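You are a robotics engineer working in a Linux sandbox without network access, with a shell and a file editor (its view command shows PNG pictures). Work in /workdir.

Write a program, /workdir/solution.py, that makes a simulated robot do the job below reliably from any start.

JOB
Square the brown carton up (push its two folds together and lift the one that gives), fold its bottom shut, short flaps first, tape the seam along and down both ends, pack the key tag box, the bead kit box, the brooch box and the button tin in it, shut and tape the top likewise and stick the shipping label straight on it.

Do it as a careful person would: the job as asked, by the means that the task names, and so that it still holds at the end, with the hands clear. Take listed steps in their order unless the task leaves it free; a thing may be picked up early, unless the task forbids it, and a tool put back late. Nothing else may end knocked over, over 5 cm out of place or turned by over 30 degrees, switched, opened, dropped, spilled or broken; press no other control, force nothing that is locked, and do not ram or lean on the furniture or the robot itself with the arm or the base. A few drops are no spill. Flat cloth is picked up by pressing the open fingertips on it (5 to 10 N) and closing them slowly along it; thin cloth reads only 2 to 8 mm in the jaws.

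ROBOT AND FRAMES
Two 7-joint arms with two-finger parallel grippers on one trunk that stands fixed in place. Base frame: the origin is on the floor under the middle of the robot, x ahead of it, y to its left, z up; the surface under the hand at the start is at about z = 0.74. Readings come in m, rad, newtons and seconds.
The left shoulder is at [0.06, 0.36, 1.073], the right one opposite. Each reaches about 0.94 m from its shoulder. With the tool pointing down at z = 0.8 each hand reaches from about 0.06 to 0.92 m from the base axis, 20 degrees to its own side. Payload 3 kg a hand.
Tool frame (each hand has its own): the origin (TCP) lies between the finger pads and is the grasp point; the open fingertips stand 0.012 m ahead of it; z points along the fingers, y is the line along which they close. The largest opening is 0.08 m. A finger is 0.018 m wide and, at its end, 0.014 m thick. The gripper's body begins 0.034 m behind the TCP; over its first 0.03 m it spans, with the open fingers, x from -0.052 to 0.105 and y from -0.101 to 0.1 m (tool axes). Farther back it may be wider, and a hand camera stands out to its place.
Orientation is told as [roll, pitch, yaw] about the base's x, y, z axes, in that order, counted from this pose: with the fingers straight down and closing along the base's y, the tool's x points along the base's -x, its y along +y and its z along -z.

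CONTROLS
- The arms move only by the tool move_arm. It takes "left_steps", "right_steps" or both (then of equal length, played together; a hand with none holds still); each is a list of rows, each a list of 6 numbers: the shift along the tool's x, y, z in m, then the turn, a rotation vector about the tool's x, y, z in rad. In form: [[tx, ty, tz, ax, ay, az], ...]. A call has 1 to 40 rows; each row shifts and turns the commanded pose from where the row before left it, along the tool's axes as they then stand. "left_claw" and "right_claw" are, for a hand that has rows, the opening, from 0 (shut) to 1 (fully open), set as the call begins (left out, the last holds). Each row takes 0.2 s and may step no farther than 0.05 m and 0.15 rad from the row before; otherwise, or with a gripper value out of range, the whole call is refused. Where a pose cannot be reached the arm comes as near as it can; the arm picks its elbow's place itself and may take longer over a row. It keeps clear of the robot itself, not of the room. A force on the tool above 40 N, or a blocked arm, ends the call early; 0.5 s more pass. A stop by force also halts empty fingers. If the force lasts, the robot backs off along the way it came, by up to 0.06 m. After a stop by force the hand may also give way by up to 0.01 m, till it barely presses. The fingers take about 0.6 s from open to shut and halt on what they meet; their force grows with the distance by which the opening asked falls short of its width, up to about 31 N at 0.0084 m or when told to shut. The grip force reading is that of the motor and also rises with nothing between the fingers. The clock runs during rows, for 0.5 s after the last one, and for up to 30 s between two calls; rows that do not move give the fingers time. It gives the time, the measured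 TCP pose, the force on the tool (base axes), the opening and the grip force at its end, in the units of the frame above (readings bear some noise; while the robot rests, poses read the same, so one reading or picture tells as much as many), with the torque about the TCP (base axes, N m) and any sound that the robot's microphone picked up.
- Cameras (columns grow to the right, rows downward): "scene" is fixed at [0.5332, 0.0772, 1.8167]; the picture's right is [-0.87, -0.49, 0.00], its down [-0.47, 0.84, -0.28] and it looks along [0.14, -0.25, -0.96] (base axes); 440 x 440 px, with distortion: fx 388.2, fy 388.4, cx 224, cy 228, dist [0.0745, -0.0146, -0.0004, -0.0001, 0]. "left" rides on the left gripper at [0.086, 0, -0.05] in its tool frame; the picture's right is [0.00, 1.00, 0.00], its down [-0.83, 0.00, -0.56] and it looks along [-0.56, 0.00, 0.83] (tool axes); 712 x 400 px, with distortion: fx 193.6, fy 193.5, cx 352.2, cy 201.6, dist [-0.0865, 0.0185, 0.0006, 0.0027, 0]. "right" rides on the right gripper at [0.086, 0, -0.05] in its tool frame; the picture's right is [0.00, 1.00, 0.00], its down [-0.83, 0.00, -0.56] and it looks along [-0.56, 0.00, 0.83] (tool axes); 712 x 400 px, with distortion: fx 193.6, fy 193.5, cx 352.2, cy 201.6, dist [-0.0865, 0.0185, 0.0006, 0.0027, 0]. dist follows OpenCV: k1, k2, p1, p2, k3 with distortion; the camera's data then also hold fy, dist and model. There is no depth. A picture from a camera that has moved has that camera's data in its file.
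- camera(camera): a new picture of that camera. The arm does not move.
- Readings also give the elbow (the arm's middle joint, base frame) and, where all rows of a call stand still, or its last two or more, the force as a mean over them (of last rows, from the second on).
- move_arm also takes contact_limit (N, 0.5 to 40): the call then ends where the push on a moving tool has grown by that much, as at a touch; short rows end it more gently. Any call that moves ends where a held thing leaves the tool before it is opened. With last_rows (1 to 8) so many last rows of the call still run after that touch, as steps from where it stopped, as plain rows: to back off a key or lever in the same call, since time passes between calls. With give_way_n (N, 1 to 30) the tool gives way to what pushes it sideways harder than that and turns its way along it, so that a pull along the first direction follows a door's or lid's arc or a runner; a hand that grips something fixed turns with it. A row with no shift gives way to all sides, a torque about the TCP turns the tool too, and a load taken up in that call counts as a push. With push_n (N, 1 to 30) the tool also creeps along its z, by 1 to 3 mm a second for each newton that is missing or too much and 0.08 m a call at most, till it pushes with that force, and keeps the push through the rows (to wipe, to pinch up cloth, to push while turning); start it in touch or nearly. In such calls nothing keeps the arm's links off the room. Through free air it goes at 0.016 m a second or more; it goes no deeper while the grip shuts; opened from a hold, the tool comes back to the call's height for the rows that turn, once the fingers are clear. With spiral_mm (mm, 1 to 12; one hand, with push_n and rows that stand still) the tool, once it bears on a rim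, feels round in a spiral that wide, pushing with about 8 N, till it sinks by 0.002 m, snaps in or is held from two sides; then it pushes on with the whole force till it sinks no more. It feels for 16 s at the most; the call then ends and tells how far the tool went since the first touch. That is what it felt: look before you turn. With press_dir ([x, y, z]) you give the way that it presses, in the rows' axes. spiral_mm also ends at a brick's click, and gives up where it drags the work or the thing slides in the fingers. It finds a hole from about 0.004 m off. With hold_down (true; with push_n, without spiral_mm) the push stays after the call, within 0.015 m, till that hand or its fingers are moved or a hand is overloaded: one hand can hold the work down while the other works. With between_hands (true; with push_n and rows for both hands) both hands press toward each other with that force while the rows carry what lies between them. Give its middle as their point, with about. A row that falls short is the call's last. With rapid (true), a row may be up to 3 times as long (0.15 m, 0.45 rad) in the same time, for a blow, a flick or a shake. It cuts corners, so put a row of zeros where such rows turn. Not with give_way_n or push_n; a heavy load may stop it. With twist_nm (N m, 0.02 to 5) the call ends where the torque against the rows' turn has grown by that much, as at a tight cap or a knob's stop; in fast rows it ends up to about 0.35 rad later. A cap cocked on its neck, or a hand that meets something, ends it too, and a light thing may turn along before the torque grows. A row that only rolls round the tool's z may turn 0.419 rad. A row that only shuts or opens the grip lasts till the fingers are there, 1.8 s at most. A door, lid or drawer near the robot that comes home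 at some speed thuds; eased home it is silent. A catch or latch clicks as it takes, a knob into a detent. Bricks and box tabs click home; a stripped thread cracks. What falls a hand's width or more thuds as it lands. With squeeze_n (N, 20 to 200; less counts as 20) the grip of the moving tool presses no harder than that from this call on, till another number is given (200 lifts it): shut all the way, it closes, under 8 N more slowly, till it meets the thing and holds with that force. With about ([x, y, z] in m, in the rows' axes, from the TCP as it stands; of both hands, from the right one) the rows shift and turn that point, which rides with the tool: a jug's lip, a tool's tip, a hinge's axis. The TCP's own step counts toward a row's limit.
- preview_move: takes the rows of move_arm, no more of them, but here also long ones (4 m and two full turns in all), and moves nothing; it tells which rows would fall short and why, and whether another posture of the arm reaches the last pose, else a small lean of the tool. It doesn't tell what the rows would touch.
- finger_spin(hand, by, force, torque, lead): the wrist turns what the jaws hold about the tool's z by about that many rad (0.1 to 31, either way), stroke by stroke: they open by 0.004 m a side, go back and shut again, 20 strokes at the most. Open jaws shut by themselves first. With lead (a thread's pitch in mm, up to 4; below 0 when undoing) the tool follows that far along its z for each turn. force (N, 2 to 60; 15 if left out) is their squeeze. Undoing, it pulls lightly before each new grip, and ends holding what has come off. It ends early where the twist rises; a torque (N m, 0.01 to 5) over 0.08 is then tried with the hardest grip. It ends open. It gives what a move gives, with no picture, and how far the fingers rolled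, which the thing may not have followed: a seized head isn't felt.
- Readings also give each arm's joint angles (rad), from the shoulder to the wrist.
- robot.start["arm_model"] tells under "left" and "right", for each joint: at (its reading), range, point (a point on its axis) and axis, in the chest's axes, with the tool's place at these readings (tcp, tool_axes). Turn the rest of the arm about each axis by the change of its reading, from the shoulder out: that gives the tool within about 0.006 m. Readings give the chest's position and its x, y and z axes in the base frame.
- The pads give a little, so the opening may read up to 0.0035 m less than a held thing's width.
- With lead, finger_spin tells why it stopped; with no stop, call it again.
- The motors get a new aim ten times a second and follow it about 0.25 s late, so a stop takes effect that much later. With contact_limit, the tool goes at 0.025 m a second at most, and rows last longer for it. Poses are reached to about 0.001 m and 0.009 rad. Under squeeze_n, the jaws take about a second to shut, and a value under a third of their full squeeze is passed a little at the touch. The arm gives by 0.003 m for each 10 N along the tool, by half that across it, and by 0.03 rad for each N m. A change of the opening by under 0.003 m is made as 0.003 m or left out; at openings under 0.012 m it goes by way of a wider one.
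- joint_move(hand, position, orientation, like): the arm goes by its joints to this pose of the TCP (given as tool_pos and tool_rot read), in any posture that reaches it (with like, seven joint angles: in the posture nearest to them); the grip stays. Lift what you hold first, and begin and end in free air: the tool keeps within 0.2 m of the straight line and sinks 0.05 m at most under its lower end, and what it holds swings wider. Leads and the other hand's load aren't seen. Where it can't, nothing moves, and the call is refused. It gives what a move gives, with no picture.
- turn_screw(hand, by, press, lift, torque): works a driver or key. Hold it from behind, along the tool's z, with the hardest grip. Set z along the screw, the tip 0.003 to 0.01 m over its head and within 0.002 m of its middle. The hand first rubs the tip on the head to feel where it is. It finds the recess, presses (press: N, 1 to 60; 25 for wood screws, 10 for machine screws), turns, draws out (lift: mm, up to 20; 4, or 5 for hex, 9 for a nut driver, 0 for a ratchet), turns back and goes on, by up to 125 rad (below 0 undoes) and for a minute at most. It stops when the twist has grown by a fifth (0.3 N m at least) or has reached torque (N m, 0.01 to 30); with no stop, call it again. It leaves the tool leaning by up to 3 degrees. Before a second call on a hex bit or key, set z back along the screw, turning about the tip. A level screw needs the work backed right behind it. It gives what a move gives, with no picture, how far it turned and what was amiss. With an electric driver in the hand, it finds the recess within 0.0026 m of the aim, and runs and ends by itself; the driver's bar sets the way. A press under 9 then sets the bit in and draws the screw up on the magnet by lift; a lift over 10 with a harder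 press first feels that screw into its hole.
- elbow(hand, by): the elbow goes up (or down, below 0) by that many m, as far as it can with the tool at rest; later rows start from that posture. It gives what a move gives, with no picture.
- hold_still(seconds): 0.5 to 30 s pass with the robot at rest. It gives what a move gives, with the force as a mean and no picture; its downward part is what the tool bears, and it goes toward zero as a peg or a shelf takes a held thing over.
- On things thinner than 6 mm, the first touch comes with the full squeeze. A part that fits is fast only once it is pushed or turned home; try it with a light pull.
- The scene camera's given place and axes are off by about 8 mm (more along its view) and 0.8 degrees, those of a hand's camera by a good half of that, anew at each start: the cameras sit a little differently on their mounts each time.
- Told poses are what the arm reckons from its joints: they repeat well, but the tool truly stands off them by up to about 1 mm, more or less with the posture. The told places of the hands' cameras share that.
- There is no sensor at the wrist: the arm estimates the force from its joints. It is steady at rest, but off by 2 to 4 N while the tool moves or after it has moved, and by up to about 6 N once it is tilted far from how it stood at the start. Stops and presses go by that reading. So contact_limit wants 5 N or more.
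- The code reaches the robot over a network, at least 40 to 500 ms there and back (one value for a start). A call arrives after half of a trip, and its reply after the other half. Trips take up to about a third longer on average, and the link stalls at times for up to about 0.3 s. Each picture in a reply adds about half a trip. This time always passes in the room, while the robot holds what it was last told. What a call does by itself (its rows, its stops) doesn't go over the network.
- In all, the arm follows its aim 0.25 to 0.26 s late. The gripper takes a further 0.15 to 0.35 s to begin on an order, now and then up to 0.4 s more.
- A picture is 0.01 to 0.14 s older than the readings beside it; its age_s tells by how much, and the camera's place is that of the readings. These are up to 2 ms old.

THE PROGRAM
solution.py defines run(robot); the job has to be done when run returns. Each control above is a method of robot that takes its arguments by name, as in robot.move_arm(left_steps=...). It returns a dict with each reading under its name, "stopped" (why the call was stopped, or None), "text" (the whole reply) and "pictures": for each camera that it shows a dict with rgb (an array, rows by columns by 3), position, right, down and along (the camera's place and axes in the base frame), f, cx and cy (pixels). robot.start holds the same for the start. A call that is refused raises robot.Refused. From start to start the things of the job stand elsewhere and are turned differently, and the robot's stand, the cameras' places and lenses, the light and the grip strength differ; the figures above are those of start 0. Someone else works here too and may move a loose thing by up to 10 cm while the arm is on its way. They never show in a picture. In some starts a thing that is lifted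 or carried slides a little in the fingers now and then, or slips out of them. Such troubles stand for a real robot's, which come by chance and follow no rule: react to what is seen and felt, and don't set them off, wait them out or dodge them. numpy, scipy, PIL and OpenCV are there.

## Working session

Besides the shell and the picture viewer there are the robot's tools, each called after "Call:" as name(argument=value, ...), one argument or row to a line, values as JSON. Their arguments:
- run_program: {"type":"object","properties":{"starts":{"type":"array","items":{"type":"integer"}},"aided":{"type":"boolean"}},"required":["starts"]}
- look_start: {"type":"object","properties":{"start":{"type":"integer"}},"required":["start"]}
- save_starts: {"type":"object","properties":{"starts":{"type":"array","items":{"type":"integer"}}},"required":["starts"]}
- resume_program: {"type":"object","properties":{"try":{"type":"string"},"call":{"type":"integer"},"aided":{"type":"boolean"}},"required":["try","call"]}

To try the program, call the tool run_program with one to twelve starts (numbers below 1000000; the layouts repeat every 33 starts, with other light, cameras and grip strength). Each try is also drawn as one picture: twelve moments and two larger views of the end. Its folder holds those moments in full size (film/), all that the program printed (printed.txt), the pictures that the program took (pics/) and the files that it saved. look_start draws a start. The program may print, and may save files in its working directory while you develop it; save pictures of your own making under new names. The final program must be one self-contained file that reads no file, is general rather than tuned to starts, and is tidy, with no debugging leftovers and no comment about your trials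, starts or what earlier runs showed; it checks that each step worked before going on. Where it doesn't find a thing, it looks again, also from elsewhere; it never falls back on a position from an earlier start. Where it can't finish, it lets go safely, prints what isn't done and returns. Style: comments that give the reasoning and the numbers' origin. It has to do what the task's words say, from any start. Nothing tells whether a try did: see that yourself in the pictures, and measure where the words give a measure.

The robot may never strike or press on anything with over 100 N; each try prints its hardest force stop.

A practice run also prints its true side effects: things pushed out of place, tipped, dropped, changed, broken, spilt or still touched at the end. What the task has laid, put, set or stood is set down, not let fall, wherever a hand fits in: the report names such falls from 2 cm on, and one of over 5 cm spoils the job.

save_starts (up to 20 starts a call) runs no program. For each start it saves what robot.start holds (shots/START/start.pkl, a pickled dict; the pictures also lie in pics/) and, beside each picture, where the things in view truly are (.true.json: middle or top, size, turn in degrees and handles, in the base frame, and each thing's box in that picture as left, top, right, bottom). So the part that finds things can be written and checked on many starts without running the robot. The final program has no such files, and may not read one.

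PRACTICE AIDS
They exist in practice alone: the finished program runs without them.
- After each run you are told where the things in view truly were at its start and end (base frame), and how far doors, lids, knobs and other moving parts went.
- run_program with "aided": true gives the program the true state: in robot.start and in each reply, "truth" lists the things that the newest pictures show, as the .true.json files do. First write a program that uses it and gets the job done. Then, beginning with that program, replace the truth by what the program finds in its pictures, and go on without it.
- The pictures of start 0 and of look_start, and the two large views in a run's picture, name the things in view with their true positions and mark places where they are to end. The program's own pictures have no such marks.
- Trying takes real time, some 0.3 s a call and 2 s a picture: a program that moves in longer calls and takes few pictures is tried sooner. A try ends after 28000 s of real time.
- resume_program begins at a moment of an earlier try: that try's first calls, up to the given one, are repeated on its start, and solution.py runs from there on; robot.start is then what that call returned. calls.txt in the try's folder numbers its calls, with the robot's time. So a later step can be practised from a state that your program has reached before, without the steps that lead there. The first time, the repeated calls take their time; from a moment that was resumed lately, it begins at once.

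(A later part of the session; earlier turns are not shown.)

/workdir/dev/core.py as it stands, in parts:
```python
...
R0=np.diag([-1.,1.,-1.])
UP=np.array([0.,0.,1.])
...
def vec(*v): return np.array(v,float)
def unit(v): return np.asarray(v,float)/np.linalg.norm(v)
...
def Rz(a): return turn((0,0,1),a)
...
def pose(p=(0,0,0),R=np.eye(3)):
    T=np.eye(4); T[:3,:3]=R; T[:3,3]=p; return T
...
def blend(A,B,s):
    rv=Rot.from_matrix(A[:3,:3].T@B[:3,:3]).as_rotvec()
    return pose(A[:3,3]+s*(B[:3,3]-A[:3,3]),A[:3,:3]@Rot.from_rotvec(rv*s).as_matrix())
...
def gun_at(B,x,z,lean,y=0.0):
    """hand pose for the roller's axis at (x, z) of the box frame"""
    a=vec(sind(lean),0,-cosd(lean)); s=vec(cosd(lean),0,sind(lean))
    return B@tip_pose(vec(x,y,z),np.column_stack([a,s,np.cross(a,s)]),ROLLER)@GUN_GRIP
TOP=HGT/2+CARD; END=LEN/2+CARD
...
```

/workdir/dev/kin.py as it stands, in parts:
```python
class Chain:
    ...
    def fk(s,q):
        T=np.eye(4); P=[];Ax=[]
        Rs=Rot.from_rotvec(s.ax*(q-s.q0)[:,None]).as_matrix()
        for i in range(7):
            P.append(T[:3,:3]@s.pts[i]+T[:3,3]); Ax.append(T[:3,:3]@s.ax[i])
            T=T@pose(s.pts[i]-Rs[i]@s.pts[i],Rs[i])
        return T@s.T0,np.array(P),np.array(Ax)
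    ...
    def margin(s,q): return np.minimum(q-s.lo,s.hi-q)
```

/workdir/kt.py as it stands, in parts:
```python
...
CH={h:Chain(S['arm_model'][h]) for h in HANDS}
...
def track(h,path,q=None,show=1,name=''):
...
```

```bash
cd /workdir; cat > k1.py <<'E'
exec(open('/workdir/kt.py').read())
import sys
c=CH['right']; M,P,Ax=c.fk(c.q0); np.set_printoptions(precision=3); print(c.q0,P,M[:3,3],sep='\n'); np.set_printoptions(precision=2)
def tape_path(B):
    out=[gun_at(B,END+RR,TOP-0.06,-57),gun_at(B,END+RR,TOP,-57),gun_at(B,END,TOP+RR,0),gun_at(B,0,TOP+RR,15),gun_at(B,-END,TOP+RR,25),gun_at(B,-END-RR,TOP,75),gun_at(B,-END-RR,TOP-0.06,75),gun_at(B,-END-RR-0.005,TOP-0.06,32)]
    return out
for z in (0.866,):
  for psi in (-30,-45,-60,-75,-90):
    for (x,y) in ((0.55,-0.15),(0.6,-0.08),(0.6,-0.2),(0.65,-0.1),(0.65,-0.22)):
        B=pose((x,y,z),Rz(psi)); path=tape_path(B)
        q,_,_=track('right',[pose((0.55,-0.35,1.1),R0),path[2],path[0]],show=0)
        q,worst,mm=track('right',path,q,show=0)
        print(psi,x,y,'err %.3f margin %.2f'%(worst,mm),q)
E
time python k1.py
```

```text
[ 0.144 -0.14   0.094  2.413  0.017  0.868  0.227]
[[ 0.06  -0.36   1.073]
 [ 0.06  -0.36   1.073]
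 [ 0.016 -0.366  1.386]
 [ 0.096 -0.347  1.397]
 [ 0.433 -0.268  1.212]
 [ 0.433 -0.268  1.212]
 [ 0.519 -0.248  1.105]]
[ 0.519 -0.248  1.005]
-30 0.55 -0.15 err 0.079 margin 0.00 [-0.2  -0.97  1.21  2.86  2.67  0.68  0.63]
-30 0.6 -0.08 err 0.073 margin 0.00 [-0.52 -0.98  1.43  2.6   2.68  0.69  0.7 ]
-30 0.6 -0.2 err 0.144 margin 0.00 [-0.34 -0.81  1.05  2.86  2.53  0.81  0.47]
-30 0.65 -0.1 err 1.579 margin 0.00 [2.86 0.85 0.8  0.1  0.77 2.61 2.08]
-30 0.65 -0.22 err 1.545 margin 0.00 [-2.86 -1.73  2.86  0.1   2.68 -0.58 -3.65]
-45 0.55 -0.15 err 0.021 margin 0.00 [-0.44 -1.2   1.51  2.61  2.7   0.43  1.03]
-45 0.6 -0.08 err 0.024 margin 0.00 [-0.69 -1.2   1.61  2.33  2.67  0.39  1.08]
-45 0.6 -0.2 err 0.047 margin 0.00 [-0.58 -1.09  1.44  2.65  2.72  0.58  0.83]
-45 0.65 -0.1 err 0.142 margin 0.00 [-0.83 -1.15  1.61  2.29  2.69  0.47  0.96]
-45 0.65 -0.22 err 0.068 margin 0.00 [-0.77 -1.    1.44  2.59  2.69  0.67  0.72]
-60 0.55 -0.15 err 0.000 margin 0.13 [-0.67 -1.24  1.66  2.32  2.51  0.12  1.38]
-60 0.6 -0.08 err 0.063 margin 0.00 [-0.92 -1.19  1.77  2.01  2.41  0.01  1.43]
-60 0.6 -0.2 err 0.000 margin 0.05 [-0.79 -1.24  1.61  2.37  2.62  0.28  1.21]
-60 0.65 -0.1 err 0.120 margin 0.00 [ 2.1   1.2  -1.39  1.97  2.48  0.1   1.33]
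-60 0.65 -0.22 err 0.020 margin 0.00 [-0.94 -1.21  1.61  2.32  2.66  0.37  1.1 ]
-75 0.55 -0.15 err 0.088 margin 0.00 [-1.01 -1.03  1.89  1.97  2.36 -0.31  1.46]
-75 0.6 -0.08 err 0.264 margin 0.00 [-1.34 -1.02  2.11  1.54  2.41 -0.49  1.27]
-75 0.6 -0.2 err 0.029 margin 0.00 [-1.05 -1.13  1.8   2.06  2.36 -0.11  1.49]
-75 0.65 -0.1 err 0.240 margin 0.00 [ 1.68  1.01 -0.98  1.51  2.29 -0.44  1.33]
-75 0.65 -0.22 err 0.083 margin 0.00 [-1.18 -1.18  1.79  2.    2.39 -0.02  1.44]
-90 0.55 -0.15 err 0.332 margin 0.00 [-1.38 -1.06  2.06  1.5   2.62 -0.58  1.17]
-90 0.6 -0.08 err 0.685 margin 0.00 [-1.97 -0.32  2.86  2.24  2.86  1.   -1.25]
-90 0.6 -0.2 err 0.275 margin 0.00 [-1.46 -1.02  2.07  1.6   2.47 -0.55  1.27]
-90 0.65 -0.1 err 0.779 margin 0.00 [-2.1  -0.4   2.86  2.09  2.86  0.91 -1.33]
-90 0.65 -0.22 err 0.258 margin 0.00 [-1.61 -1.03  2.12  1.51  2.43 -0.51  1.25]
real	0m6.100s
user	0m5.940s
sys	0m0.145s
```

```bash
cd /workdir; cat > k2.py <<'E'
exec(open('/workdir/kt.py').read())
c=CH['right']
def swivel(c,q):
    M,P,Ax=c.fk(q); r=unit(P[4]-P[0]); up=unit(UP-r*r[2]); e=P[3]-P[0]
    return np.degrees(np.arctan2(e@np.cross(r,up),e@up))   # + = to the right of the radial
def ik_sw(c,T,sw,q,iters=40):
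    q=np.array(q,float)
    for it in range(iters):
        M,P,Ax=c.fk(q)
        s0=swivel(c,q)
        e=np.r_[T[:3,3]-M[:3,3],0.3*Rot.from_matrix(T[:3,:3]@M[:3,:3].T).as_rotvec(),0.1*np.radians((sw-s0+180)%360-180)]
        if np.linalg.norm(e)<1e-4: break
        g=[0.1*np.radians(swivel(c,q+1e-4*np.eye(7)[i])-s0)/1e-4 for i in range(6)]+[0]
        J=np.vstack([np.cross(Ax,M[:3,3]-P).T,0.3*Ax.T,g])
        dq=J.T@np.linalg.solve(J@J.T+1e-5*np.eye(7),e); q=q+dq*min(1,0.4/np.abs(dq).max())
    return q,np.linalg.norm(e)
def tape_path(B):
    return [gun_at(B,END+RR,TOP-0.06,-55),gun_at(B,END+RR,TOP,-55),gun_at(B,END,TOP+RR,-25),gun_at(B,END,TOP+RR,5),gun_at(B,0,TOP+RR,10),gun_at(B,-END,TOP+RR,15),gun_at(B,-END-RR,TOP,45),gun_at(B,-END-RR,TOP,72),gun_at(B,-END-RR,TOP-0.06,72),gun_at(B,-END-RR-0.005,TOP-0.06,32)]
if __name__=='__main__':
  for z in (0.866,0.794):
   for psi,x,y in ((-45,0.62,-0.17),(-60,0.6,-0.17),(-75,0.6,-0.2)):
    B=pose((x,y,z),Rz(psi)); path=tape_path(B); print('---',z,psi)
    for sw in (50,70,90):
        q=vec(-0.8,1.1,1.2,1.2,0,1.2,0); row=[]
        for k,T in enumerate(path):
            if k:
                for s in (0.25,0.5,0.75): q,e=ik_sw(c,blend(path[k-1],T,s),sw,q)
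            q,e=ik_sw(c,T,sw,q); m=c.margin(q); row.append('%5.2f/j%d%s(%4.1f,%3.1f)'%(m.min(),m.argmin()+1,'!' if e>1e-3 else ' ',q[4],q[5]))
        print(sw,' '.join(row))
E
time python k2.py
```

```text
--- 0.866 -45
50 -0.07/j7 ( 0.7,0.8) -0.16/j7 ( 0.6,0.8)  0.11/j7 ( 0.5,0.4)  0.05/j7 ( 0.1,-0.1) -2.16/j7 (-2.2,0.0) -2.38/j7 (-2.4,0.3) -2.17/j7 (-2.5,1.0) -1.95/j7 (-2.7,1.5) -2.04/j7 (-2.8,1.5) -2.42/j7 (-2.6,0.8)
70 -0.30/j7 ( 0.2,0.7) -0.39/j7 ( 0.2,0.7) -0.40/j7 (-0.2,0.4) -1.02/j7 (-1.3,0.2) -1.72/j7 (-2.0,0.3) -2.04/j7 (-2.3,0.6) -1.92/j7 (-2.6,1.1) -1.69/j7 (-2.9,1.6) -1.76/j7 (-3.0,1.6) -2.12/j7 (-2.6,0.9)
90 -0.57/j7 (-0.3,0.7) -0.67/j7 (-0.3,0.7) -0.79/j7 (-0.8,0.5) -1.08/j7 (-1.6,0.5) -1.51/j7 (-2.0,0.6) -1.80/j7 (-2.3,0.8) -1.66/j7 (-2.7,1.3) -1.41/j7 (-3.1,1.6) -1.48/j7 (-3.3,1.6) -1.83/j7 (-2.7,1.1)
--- 0.866 -60
50  0.23/j7 ( 1.0,0.5)  0.10/j7 ( 1.0,0.5)  0.32/j7 ( 0.9,0.1) -1.23/j5 ( 4.1,0.1) -1.10/j5 ( 4.0,0.4) -1.16/j5 ( 4.0,0.7) -1.08/j5 ( 3.9,1.3) -0.94/j5 ( 3.8,1.7) -0.87/j5 ( 3.7,1.7) -0.99/j5 ( 3.9,1.1)
70 -0.11/j7 ( 0.4,0.3) -0.29/j7 ( 0.3,0.3) -1.15/j7 (-1.0,0.1) -1.84/j7 (-2.0,0.3) -2.14/j7 (-2.3,0.6) -2.26/j7 (-2.3,1.0) -2.01/j7 (-2.5,1.5) -1.72/j7 (-2.7,1.9) -1.80/j7 (-2.8,1.9) -2.22/j7 (-2.6,1.3)
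90 -0.76/j7 (-0.5,0.3) -0.91/j7 (-0.6,0.4) -1.39/j7 (-1.4,0.4) -1.63/j7 (-2.0,0.6) -1.90/j7 (-2.3,0.9) -2.04/j7 (-2.4,1.2) -1.77/j7 (-2.7,1.7) -1.44/j7 (-3.1,2.0) -1.51/j7 (-3.2,1.9) -1.98/j7 (-2.7,1.5)
--- 0.866 -75
50  0.60/j7 ( 1.5,0.4)  0.44/j7 ( 1.4,0.3)  0.49/j6 ( 2.1,-0.1) -1.10/j5 ( 4.0,0.3) -1.16/j5 ( 4.0,0.7) -1.24/j5 ( 4.1,1.0) -1.18/j5 ( 4.0,1.5) -1.05/j5 ( 3.9,1.8) -1.00/j5 ( 3.9,1.8) -1.11/j5 ( 4.0,1.4)
70  0.41/j7 ( 1.1,0.1)  0.11/j7 ( 0.8,0.1)  0.17/j6 ( 1.2,-0.4) -0.38/j6 ( 0.9,-1.0) -0.72/j6 ( 0.8,-1.3) -0.97/j6 ( 0.8,-1.5) -1.21/j6 ( 0.6,-1.8) -1.30/j6 ( 0.4,-1.9) -1.28/j6 ( 0.4,-1.9) -1.14/j6 ( 0.6,-1.7)
90 -1.22/j7 (-1.0,0.1) -1.41/j7 (-1.1,0.1) -1.91/j7 (-1.9,0.4) -1.93/j7 (-2.2,0.8) -2.09/j7 (-2.4,1.1) -2.17/j7 (-2.5,1.5) -1.83/j7 (-2.7,1.9) -1.46/j7 (-3.0,2.1) -1.54/j7 (-3.1,2.1) -2.06/j7 (-2.7,1.8)
--- 0.794 -45
50  0.02/j7 ( 0.7,0.8) -0.05/j7 ( 0.7,0.8)  0.32/j7 ( 0.7,0.4)  0.53/j6 ( 1.4,-0.0) -0.53/j5 ( 3.4,0.1) -0.75/j5 ( 3.6,0.4) -0.73/j5 ( 3.6,1.0) -0.59/j5 ( 3.5,1.6) -0.49/j5 ( 3.4,1.6) -0.59/j5 ( 3.5,0.9)
70 -0.19/j7 ( 0.2,0.7) -0.28/j7 ( 0.2,0.7) -0.24/j7 (-0.1,0.3) -1.14/j7 (-1.5,0.1) -1.94/j7 (-2.3,0.3) -2.21/j7 (-2.5,0.6) -2.03/j7 (-2.8,1.2) -1.78/j7 (-3.1,1.6) -1.84/j7 (-3.2,1.7) -2.23/j7 (-2.9,1.0)
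90 -0.45/j7 (-0.3,0.7) -0.55/j7 (-0.3,0.7) -0.70/j7 (-0.9,0.5) -1.10/j7 (-1.7,0.4) -1.59/j7 (-2.2,0.5) -1.88/j7 (-2.5,0.8) -1.74/j7 (-2.9,1.3) -1.49/j7 (-3.3,1.6) -1.56/j7 (-3.4,1.6) -1.91/j7 (-2.9,1.1)
--- 0.794 -60
50  0.37/j7 ( 1.1,0.5)  0.26/j7 ( 1.0,0.5)  0.69/j6 ( 1.3,0.1) -0.63/j5 ( 3.5,0.1) -0.80/j5 ( 3.7,0.4) -0.94/j5 ( 3.8,0.8) -0.95/j5 ( 3.8,1.4) -0.85/j5 ( 3.7,1.8) -0.79/j5 ( 3.7,1.8) -0.84/j5 ( 3.7,1.2)
70  0.07/j7 ( 0.5,0.3) -0.08/j7 ( 0.5,0.3) -1.14/j7 (-1.1,0.0) -2.05/j7 (-2.3,0.3) -2.29/j7 (-2.5,0.6) -2.37/j7 (-2.5,1.0) -2.10/j7 (-2.7,1.6) -1.81/j7 (-2.8,1.9) -1.88/j7 (-2.9,1.9) -2.32/j7 (-2.7,1.4)
90 -0.55/j7 (-0.4,0.3) -0.73/j7 (-0.5,0.3) -1.36/j7 (-1.5,0.3) -1.71/j7 (-2.2,0.5) -1.98/j7 (-2.5,0.8) -2.12/j7 (-2.6,1.2) -1.85/j7 (-2.9,1.7) -1.53/j7 (-3.2,1.9) -1.59/j7 (-3.3,1.9) -2.05/j7 (-2.9,1.5)
--- 0.794 -75
50  0.70/j2 ( 1.5,0.4)  0.63/j7 ( 1.5,0.4)  0.53/j5 ( 2.3,0.0) -0.77/j5 ( 3.6,0.3) -0.93/j5 ( 3.8,0.7) -1.07/j5 ( 3.9,1.1) -1.08/j5 ( 3.9,1.6) -0.99/j5 ( 3.9,1.8) -0.95/j5 ( 3.8,1.8) -0.99/j5 ( 3.9,1.4)
70  0.41/j2 ( 1.2,0.2)  0.45/j7 ( 1.1,0.1) -1.14/j5 ( 4.0,0.1) -0.93/j5 ( 3.8,0.5) -0.91/j5 ( 3.8,0.9) -0.95/j5 ( 3.8,1.3) -0.86/j5 ( 3.7,1.8) -0.68/j5 ( 3.5,2.0) -0.63/j5 ( 3.5,2.0) -0.80/j5 ( 3.7,1.6)
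90 -0.79/j7 (-0.6,0.0) -1.17/j7 (-1.0,0.1) -1.96/j7 (-2.1,0.3) -2.01/j7 (-2.4,0.7) -2.17/j7 (-2.6,1.1) -2.24/j7 (-2.6,1.5) -1.91/j7 (-2.8,1.9) -1.55/j7 (-3.1,2.1) -1.62/j7 (-3.2,2.0) -2.13/j7 (-2.9,1.7)
real	0m2.587s
user	0m2.512s
sys	0m0.110s
```

```bash
cd /workdir; ls; ls dev; wc -l dev/*.py *.py; cat dev/core.py
```

```text
dev
k1.py
k2.py
kt.py
last.sh
lay.py
lg.sh
mont.py
pics
plans.py
runs
shots
solution.py
start0
t1.py
t2.py
tab.py
tmp
v.py
cam.py
core.py
e1.py
e10.py
e11.py
e12.py
e13.py
e14.py
e15.py
e16.py
e17.py
e18.py
e19.py
e2.py
e20.py
e21.py
e22.py
e3.py
e4.py
e5.py
e6.py
e7.py
e8.py
e9.py
kin.py
lib0.py
   23 dev/cam.py
  155 dev/core.py
   17 dev/e1.py
   23 dev/e10.py
   26 dev/e11.py
   18 dev/e12.py
   19 dev/e13.py
   13 dev/e14.py
   21 dev/e15.py
   27 dev/e16.py
   21 dev/e17.py
    9 dev/e18.py
   21 dev/e19.py
   36 dev/e2.py
   13 dev/e20.py
   16 dev/e21.py
   15 dev/e22.py
   32 dev/e3.py
   28 dev/e4.py
   36 dev/e5.py
   16 dev/e6.py
   34 dev/e7.py
   17 dev/e8.py
   42 dev/e9.py
   27 dev/kin.py
   36 dev/lib0.py
   13 k1.py
   29 k2.py
   38 kt.py
   16 lay.py
   11 mont.py
   15 plans.py
  170 solution.py
    8 t1.py
   13 t2.py
   18 tab.py
   17 v.py
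 1089 total
import numpy as np, cv2, pickle, json
from scipy.spatial.transform import Rotation as Rot
from PIL import Image
HANDS=('left','right')
R0=np.diag([-1.,1.,-1.])
UP=np.array([0.,0.,1.])
TABLE=0.74
def vec(*v): return np.array(v,float)
def unit(v): return np.asarray(v,float)/np.linalg.norm(v)
def turn(axis,deg): return Rot.from_rotvec(unit(axis)*np.radians(deg)).as_matrix()
def Rx(a): return turn((1,0,0),a)
def Ry(a): return turn((0,1,0),a)
def Rz(a): return turn((0,0,1),a)
def sind(a): return np.sin(np.radians(a))
def cosd(a): return np.cos(np.radians(a))
def pose(p=(0,0,0),R=np.eye(3)):
    T=np.eye(4); T[:3,:3]=R; T[:3,3]=p; return T
def inv(T): return pose(-T[:3,:3].T@T[:3,3],T[:3,:3].T)
def at(T,p): return np.asarray(p,float)@T[:3,:3].T+T[:3,3]
def shifted(T,d): return pose(T[:3,3]+d,T[:3,:3])
def axes(z,x):
    z=unit(z); x=unit(np.asarray(x,float)-np.dot(x,z)*z); return np.column_stack([x,np.cross(z,x),z])
def tip_pose(point,R,tip): return pose(np.asarray(point)-R@np.asarray(tip,float),R)
def about(point,axis,deg):
    R=turn(axis,deg); return pose(point-R@point,R)
def angle_between(A,B): return np.degrees(Rot.from_matrix(A[:3,:3].T@B[:3,:3]).magnitude())
def blend(A,B,s):
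    rv=Rot.from_matrix(A[:3,:3].T@B[:3,:3]).as_rotvec()
    return pose(A[:3,3]+s*(B[:3,3]-A[:3,3]),A[:3,:3]@Rot.from_rotvec(rv*s).as_matrix())
LOG=open('log.txt','w')
def log(*a):
    print(*[np.round(x,4).tolist() if isinstance(x,(np.ndarray,float)) else x for x in a],file=LOG); LOG.flush()
class Arms:
    def __init__(s,robot):
        s.robot=robot; s.now=robot.start; s.aim={h:s.measured(h) for h in HANDS}; s.calls=0; s.truth={}; s.strict=True
        s.note(robot.start)
    def note(s,r):
        for t in r.get('truth') or []: s.truth[t['name'].replace('brown carton ','')]=t
    def measured(s,h):
        return pose(s.now[h+'_tool_pos'],Rot.from_euler('xyz',s.now[h+'_tool_rot']).as_matrix()@R0)
    def force(s,h): return np.array(s.now[h+'_contact_force'])
    def width(s,h): return s.now[h+'_width']
    def joints(s,h): return np.array(s.now[h+'_joint angles'])
    def move(s,left=None,right=None,step=0.035,spin=6.5,claw={},dwell=0,**kw):
        paths={h:([p] if isinstance(p,np.ndarray) else list(p)) for h,p in zip(HANDS,(left,right)) if p is not None}
        dense={h:[s.aim[h]] for h in paths}
        for k in range(len(next(iter(paths.values())))):
            n=1
            for h in paths:
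                A,B=dense[h][-1],paths[h][k]
                n=max(n,int(np.ceil(np.linalg.norm(A[:3,3]-B[:3,3])/step-1e-6)),int(np.ceil(angle_between(A,B)/spin-1e-6)))
            for h in paths:
                A=dense[h][-1]; dense[h]+=[blend(A,paths[h][k],(i+1)/n) for i in range(n)]
        for h in dense: dense[h]+=[dense[h][-1]]*dwell
        N=len(next(iter(dense.values())))-1
        for i in range(0,N,40):
            args=dict(kw)
            for h,d in dense.items():
                rows=[]
                for A,B in zip(d[i:i+40],d[i+1:i+41]):
                    D=inv(A)@B; rows.append([float(x) for x in (*D[:3,3],*Rot.from_matrix(D[:3,:3]).as_rotvec())])
                args[h+'_steps']=rows
                if h in claw and i==0: args[h+'_claw']=float(np.clip(claw[h]/0.08,0,1))
            s.now=s.robot.move_arm(**args); s.calls+=1
            for h,d in dense.items():
                M=s.measured(h); E=d[min(i+40,N)]
                off=np.linalg.norm(M[:3,3]-E[:3,3])>0.006+np.linalg.norm(s.force(h))/1500 or angle_between(M,E)>3.5
                if off and not s.now['stopped']:
                    s.now['stopped']='short'; log('   !! SHORT',h,s.joints(h),M[:3,3],E[:3,3],angle_between(M,E))
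                    if s.strict: raise RuntimeError('short')
                s.aim[h]=M if s.now['stopped'] else E
            if s.now['stopped']: break
        extra=[l for l in s.now['text'].split('\n') if not l.startswith(('time_s','left','right','chest','stops so far'))]
        for h in dense:
            M=s.measured(h)
            log('#%d t%.0f'%(s.calls,s.now['time_s']),h[0].upper(),M[:3,3],'err',np.round((M[:3,3]-dense[h][-1][:3,3])*1000,1),'%.1f'%angle_between(M,dense[h][-1]),'F',s.force(h),'T',s.now[h+'_torque'],'w',s.width(h),s.now[h+'_gripper_force'])
        if extra: log('   >>',' | '.join(extra)[:300])
        if s.strict and s.now['stopped'] and 'contact_limit' not in kw: raise RuntimeError('stopped')
        return s.now['stopped']
    def jump(s,h,T,like=None):
        kw={} if like is None else {'like':[float(x) for x in like]}
        s.now=s.robot.joint_move(hand=h,position=[float(x) for x in T[:3,3]],orientation=[float(x) for x in Rot.from_matrix(T[:3,:3]@R0).as_euler('xyz')],**kw); s.calls+=1
        s.aim[h]=T; M=s.measured(h)
        log('#%d t%.0f jump'%(s.calls,s.now['time_s']),h,M[:3,3],'err',np.round((M[:3,3]-T[:3,3])*1000,1),'%.1f'%angle_between(M,T),s.joints(h),s.now['stopped'])
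    def grip(s,h,w,**kw): return s.move(**{h:s.aim[h]},claw={h:w},**kw)
    def wait(s,t): s.now=s.robot.hold_still(seconds=t); s.calls+=1
    def look(s,c):
        r=s.robot.camera(camera=c); s.calls+=1; s.note(r); s.fresh=[t['name'].replace('brown carton ','') for t in r.get('truth') or []]
        return r['pictures'][c]
    def tell(s,c='scene',tag=''):
        s.look(c); T=s.truth
        out=[]
        for n in s.fresh:
            t=T[n]
            if 'now' in t: out.append('%s=%.0f'%(''.join(w[:2] for w in n.split()[:2]),t['now']))
        for n in ('brown carton','red tape gun'):
            if n in s.fresh: out.append('%s %s yaw %s tilt %s'%(n,T[n]['centre'],T[n]['yaw'],T[n]['tilt']))
        log('  TRUTH#%d'%s.calls,tag,' '.join(sorted(out)))
LEN,WID,HGT,FLAP,CARD=0.22,0.15,0.101,0.075,0.0035
def side_hand(B,s,along,tilt,gap,z=0.0,cam=1):
    # s=+1: hand on the box's +y wall
    zt=vec(0,-s*cosd(tilt),-sind(tilt)); xt=cam*vec(0,-s*sind(tilt),cosd(tilt))
    e=1 if tilt>0 else -1
    return B@tip_pose(vec(along,s*(WID/2+CARD+gap),z+0.009*e),axes(zt,xt),(0.009*e*cam,0,0.012))
def flap_grip(B,s,th,splay=0,along=0,back=0):
    d=vec(0,s*sind(splay),cosd(splay))
    hinge=vec(s*WID/2*cosd(th)+along,s*(WID/2*sind(th)+CARD/2),HGT/2)
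    return B@pose(hinge+(0.055+back)*d,axes(-d,(-1,0,0)))
def pairs(P): return dict(left=[p[0] for p in P],right=[p[1] for p in P])
def true_box(b):
    """upright box frame (x along long walls, away from the robot) and shear angle, from the truth"""
    T=b.truth; f=np.array(T['brown carton']['centre']); k=np.array(T['back wall']['centre'])
    u=np.array(T['back wall']['pivot'])-k; u[2]=0; u=unit(u)*np.sign(u[0])
    v=np.cross(UP,u); d=f-k
    if d@v<0: d=-d
    c=(f+k)/2
    return pose(c,np.column_stack([u,v,UP])),np.degrees(np.arctan2(d@v-CARD,d@u))

def wall_hands(B,th,gap,u=0.05,tilt=22,z=0.0):
    d=vec(cosd(th),sind(th)-1,0)*WID/2
    return side_hand(B@pose(d),1,u,tilt,gap,z),side_hand(B@pose(-d),-1,-u,tilt,gap,z)
def short_push(B,e,phi,r=0.045,lean=15,y=0.0):
    """right hand, shut, closing along x, camera to +y; pushes the short flap at the end e*x to phi"""
    d=vec(-e*sind(phi),0,cosd(phi)); n=vec(e*cosd(phi),0,sind(phi))
    p=vec(e*LEN/2,y,HGT/2-CARD)+r*d+n*CARD/2
    R=axes(vec(0,sind(lean),-cosd(lean)),(0,1,0))
    side=e*0.014*np.clip((90-phi)/5,-1,1)
    return B@tip_pose(p+vec(side,0,0),R,(-0.009,0,0.012))
def long_push(B,s,phi,r=0.04,tilt=40,x=0.0):
    d=vec(0,-s*sind(phi),cosd(phi)); n=vec(0,s*cosd(phi),sind(phi))
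    p=vec(x,s*WID/2,HGT/2)+r*d+n*CARD
    R=axes(vec(0,-s*cosd(tilt),-sind(tilt)),(0,0,1))
    return B@tip_pose(p,R,(0.009*np.clip((tilt-phi)/5,-1,1),0,0.012))
def edge_push(B,e,phi,press=0.004,lean=20,y=0.008):
    """fingertip on the top edge of the short flap"""
    d=vec(-e*sind(phi),0,cosd(phi)); n=vec(e*cosd(phi),0,sind(phi))
    p=vec(e*(LEN/2+CARD/2),y,HGT/2-CARD)+(FLAP+0.001-press)*d+n*CARD/2*min(1,phi/10)
    R=axes(vec(0,sind(lean),-cosd(lean)),(0,1,0))
    return B@tip_pose(p,R,(-0.009,0,0.012))
def fix_posture(b,h):
    q=b.joints(h)
    if abs(q[0])>1.6 or abs(q[2])>1.6:
        q[0]-=np.pi*np.sign(q[0]); q[2]-=np.pi*np.sign(q[2]); q[1]=-q[1]
        b.jump(h,b.aim[h],like=q)
GUN_GRIP=pose((-0.05,-0.0165,0),axes((sind(23),0,-cosd(23)),(-1,0,0))); ROLLER=vec(0.141,-0.050,0); RR=0.012
def gun_at(B,x,z,lean,y=0.0):
    """hand pose for the roller's axis at (x, z) of the box frame"""
    a=vec(sind(lean),0,-cosd(lean)); s=vec(cosd(lean),0,sind(lean))
    return B@tip_pose(vec(x,y,z),np.column_stack([a,s,np.cross(a,s)]),ROLLER)@GUN_GRIP
TOP=HGT/2+CARD; END=LEN/2+CARD
def hold_both(B,x,z,lean=40,yaw=-20):
    R=Rz(yaw)@axes(vec(sind(lean),0,-cosd(lean)),(0,0,1))
    return B@tip_pose(vec(x,0,TOP+z),R,(-0.009,0,0.012))
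def hold_side(B,x,z,y=0.058,tilt=35):
    return B@tip_pose(vec(x,y,TOP+z),axes(vec(0,-cosd(tilt),-sind(tilt)),(0,0,1)),(-0.009,0,0.012))
```

```bash
cd /workdir; cat dev/kin.py kt.py k2.py; cat lg.sh last.sh; cat dev/cam.py
```

```text
class Chain:
    def __init__(s,m,chest=vec(0,0,1.073)):
        s.q0=np.array(m['at']); s.lo,s.hi=np.array(m['range']).T
        s.pts=np.array(m['point'])+chest; s.ax=np.array(m['axis']); s.ax/=np.linalg.norm(s.ax,axis=1)[:,None]
        R=np.array(m['tool_axes']).T; u,_,v=np.linalg.svd(R); s.T0=pose(np.array(m['tcp'])+chest,u@v)
    def fk(s,q):
        T=np.eye(4); P=[];Ax=[]
        Rs=Rot.from_rotvec(s.ax*(q-s.q0)[:,None]).as_matrix()
        for i in range(7):
            P.append(T[:3,:3]@s.pts[i]+T[:3,3]); Ax.append(T[:3,:3]@s.ax[i])
            T=T@pose(s.pts[i]-Rs[i]@s.pts[i],Rs[i])
        return T@s.T0,np.array(P),np.array(Ax)
    def ik(s,T,q,iters=60,null=0.3):
        q=np.array(q,float); mid=(s.lo+s.hi)/2; half=(s.hi-s.lo)/2
        for it in range(iters):
            M,P,Ax=s.fk(q)
            e=np.r_[T[:3,3]-M[:3,3],0.3*Rot.from_matrix(T[:3,:3]@M[:3,:3].T).as_rotvec()]
            J=np.vstack([np.cross(Ax,M[:3,3]-P).T,0.3*Ax.T])
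            Jp=J.T@np.linalg.inv(J@J.T+1e-4*np.eye(6))
            u=(q-mid)/half
            g=-u**5/half
            dq=Jp@e
            if it<iters-8: dq=dq+(np.eye(7)-Jp@J)@g*null
            n=np.abs(dq).max()
            q=np.clip(q+dq*min(1,0.3/max(n,1e-9)),s.lo,s.hi)
        return q,np.linalg.norm(e)
    def margin(s,q): return np.minimum(q-s.lo,s.hi-q)
import os; os.chdir('/workdir/tmp')
exec(open('/workdir/dev/core.py').read()); exec(open('/workdir/dev/kin.py').read())
S=pickle.load(open('/workdir/shots/1/start.pkl','rb'))
CH={h:Chain(S['arm_model'][h]) for h in HANDS}
np.set_printoptions(precision=2,suppress=True,linewidth=160)
def track(h,path,q=None,show=1,name=''):
    c=CH[h]; q=c.q0 if q is None else q
    T=c.fk(q)[0]; worst=0; mm=9
    for k,B in enumerate(path):
        n=max(1,int(max(np.linalg.norm(B[:3,3]-T[:3,3])/0.04,angle_between(T,B)/10)))
        for i in range(n):
            q,e=c.ik(blend(T,B,(i+1)/n),q,iters=14)
            worst=max(worst,e); mm=min(mm,c.margin(q).min())
        q,e=c.ik(B,q,iters=30); T=B
        if show:
            M,P,Ax=c.fk(q); print(name,h,k,q,'err %.3f'%e,'margin %.2f j%d'%(c.margin(q).min(),c.margin(q).argmin()+1),'elbow',P[3],'wrist',P[4])
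    return q,worst,mm
exec(open('/workdir/dev/cam.py').read())
def loadview(f):
    f=f if f.startswith('/') else '/workdir/'+f
    d=json.load(open(f.replace('.png','.json'))); d['rgb']=np.array(Image.open(f).convert('RGB')); return View(d)
def grid(im,xr,yr,res,st=0.02,flip=True):
    im=im.copy()
    if flip: im=np.ascontiguousarray(im[::-1])
    H=im.shape[0]; o=im.copy()
    for x in np.arange(np.ceil(xr[0]/st)*st,xr[1],st):
        u=int(round((x-xr[0])/res)); cv2.line(o,(u,0),(u,H),(255,255,255),1); cv2.putText(im,'%d'%round(x*1000),(u+2,10),0,0.33,(255,255,0),1)
    for y in np.arange(np.ceil(yr[0]/st)*st,yr[1],st):
        v=int(round((y-yr[0])/res)); v=H-1-v if flip else v; cv2.line(o,(0,v),(im.shape[1],v),(255,255,255),1); cv2.putText(im,'%d'%round(y*1000),(2,v-2),0,0.33,(255,255,0),1)
    return cv2.addWeighted(im,0.8,o,0.2,0)
def save(name,im): Image.fromarray(im).save('/workdir/tmp/'+name)
def best(h,T,n=12,seed=0):
    c=CH[h]; rng=np.random.default_rng(seed); out=[]
    for i in range(n):
        q0=c.q0 if i==0 else np.clip(c.q0+rng.normal(0,0.9,7),c.lo,c.hi)
        q,e=c.ik(T,q0,iters=70)
        if e<1e-3: out.append((c.margin(q).min(),q))
    out.sort(key=lambda x:-x[0]); return out
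exec(open('/workdir/kt.py').read())
c=CH['right']
def swivel(c,q):
    M,P,Ax=c.fk(q); r=unit(P[4]-P[0]); up=unit(UP-r*r[2]); e=P[3]-P[0]
    return np.degrees(np.arctan2(e@np.cross(r,up),e@up))   # + = to the right of the radial
def ik_sw(c,T,sw,q,iters=40):
    q=np.array(q,float)
    for it in range(iters):
        M,P,Ax=c.fk(q)
        s0=swivel(c,q)
        e=np.r_[T[:3,3]-M[:3,3],0.3*Rot.from_matrix(T[:3,:3]@M[:3,:3].T).as_rotvec(),0.1*np.radians((sw-s0+180)%360-180)]
        if np.linalg.norm(e)<1e-4: break
        g=[0.1*np.radians(swivel(c,q+1e-4*np.eye(7)[i])-s0)/1e-4 for i in range(6)]+[0]
        J=np.vstack([np.cross(Ax,M[:3,3]-P).T,0.3*Ax.T,g])
        dq=J.T@np.linalg.solve(J@J.T+1e-5*np.eye(7),e); q=q+dq*min(1,0.4/np.abs(dq).max())
    return q,np.linalg.norm(e)
def tape_path(B):
    return [gun_at(B,END+RR,TOP-0.06,-55),gun_at(B,END+RR,TOP,-55),gun_at(B,END,TOP+RR,-25),gun_at(B,END,TOP+RR,5),gun_at(B,0,TOP+RR,10),gun_at(B,-END,TOP+RR,15),gun_at(B,-END-RR,TOP,45),gun_at(B,-END-RR,TOP,72),gun_at(B,-END-RR,TOP-0.06,72),gun_at(B,-END-RR-0.005,TOP-0.06,32)]
if __name__=='__main__':
  for z in (0.866,0.794):
   for psi,x,y in ((-45,0.62,-0.17),(-60,0.6,-0.17),(-75,0.6,-0.2)):
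    B=pose((x,y,z),Rz(psi)); path=tape_path(B); print('---',z,psi)
    for sw in (50,70,90):
        q=vec(-0.8,1.1,1.2,1.2,0,1.2,0); row=[]
        for k,T in enumerate(path):
            if k:
                for s in (0.25,0.5,0.75): q,e=ik_sw(c,blend(path[k-1],T,s),sw,q)
            q,e=ik_sw(c,T,sw,q); m=c.margin(q); row.append('%5.2f/j%d%s(%4.1f,%3.1f)'%(m.min(),m.argmin()+1,'!' if e>1e-3 else ' ',q[4],q[5]))
        print(sw,' '.join(row))
#!/bin/bash
R=$(/workdir/last.sh); echo $R; sed -E 's/brown carton/C/; s/red tape gun/G/; s/ err \[[^]]*\] [0-9.]+//; s/, /,/g' $R/log.txt | cut -c1-${1:-200}; date
#!/bin/bash
R=$(ls -dt /workdir/runs/* | head -1); echo $R
class View:
    def __init__(s,pic):
        s.rgb=np.asarray(pic['rgb']); s.p=np.array(pic['position'],float)
        u,_,v=np.linalg.svd(np.array([pic['right'],pic['down'],pic['along']],float)); s.R=u@v
        s.K=np.array([[pic['f'],0,pic['cx']],[0,pic.get('fy',pic['f']),pic['cy']],[0,0,1.]])
        s.dist=np.array(pic.get('dist',np.zeros(5)),float)
    def project(s,P):
        q=(np.asarray(P,float)-s.p)@s.R.T
        z=np.where(q[...,2]>1e-3,q[...,2],np.nan)
        x,y=q[...,0]/z,q[...,1]/z; r2=x*x+y*y; k1,k2,p1,p2,k3=s.dist
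        g=1+r2*(k1+r2*(k2+r2*k3))
        u=x*g+2*p1*x*y+p2*(r2+2*x*x); v=y*g+p1*(r2+2*y*y)+2*p2*x*y
        return np.stack([s.K[0,0]*u+s.K[0,2],s.K[1,1]*v+s.K[1,2]],-1)
    def rays(s,px):
        px=np.asarray(px,float).reshape(-1,1,2)
        n=cv2.undistortPointsIter(px,s.K,s.dist,None,None,(cv2.TERM_CRITERIA_COUNT,30,0)).reshape(-1,2)
        return np.c_[n,np.ones(len(n))]@s.R
    def on_level(s,px,z):
        d=s.rays(px); return s.p+d*((z-s.p[2])/d[:,2])[:,None]
    def plan(s,T,xr,yr,res):
        X,Y=np.meshgrid(np.arange(xr[0],xr[1],res),np.arange(yr[0],yr[1],res))
        uv=np.nan_to_num(s.project(at(T,np.stack([X,Y,0*X],-1))),nan=-9).astype(np.float32)
        return cv2.remap(s.rgb,uv[...,0],uv[...,1],cv2.INTER_LINEAR)
```

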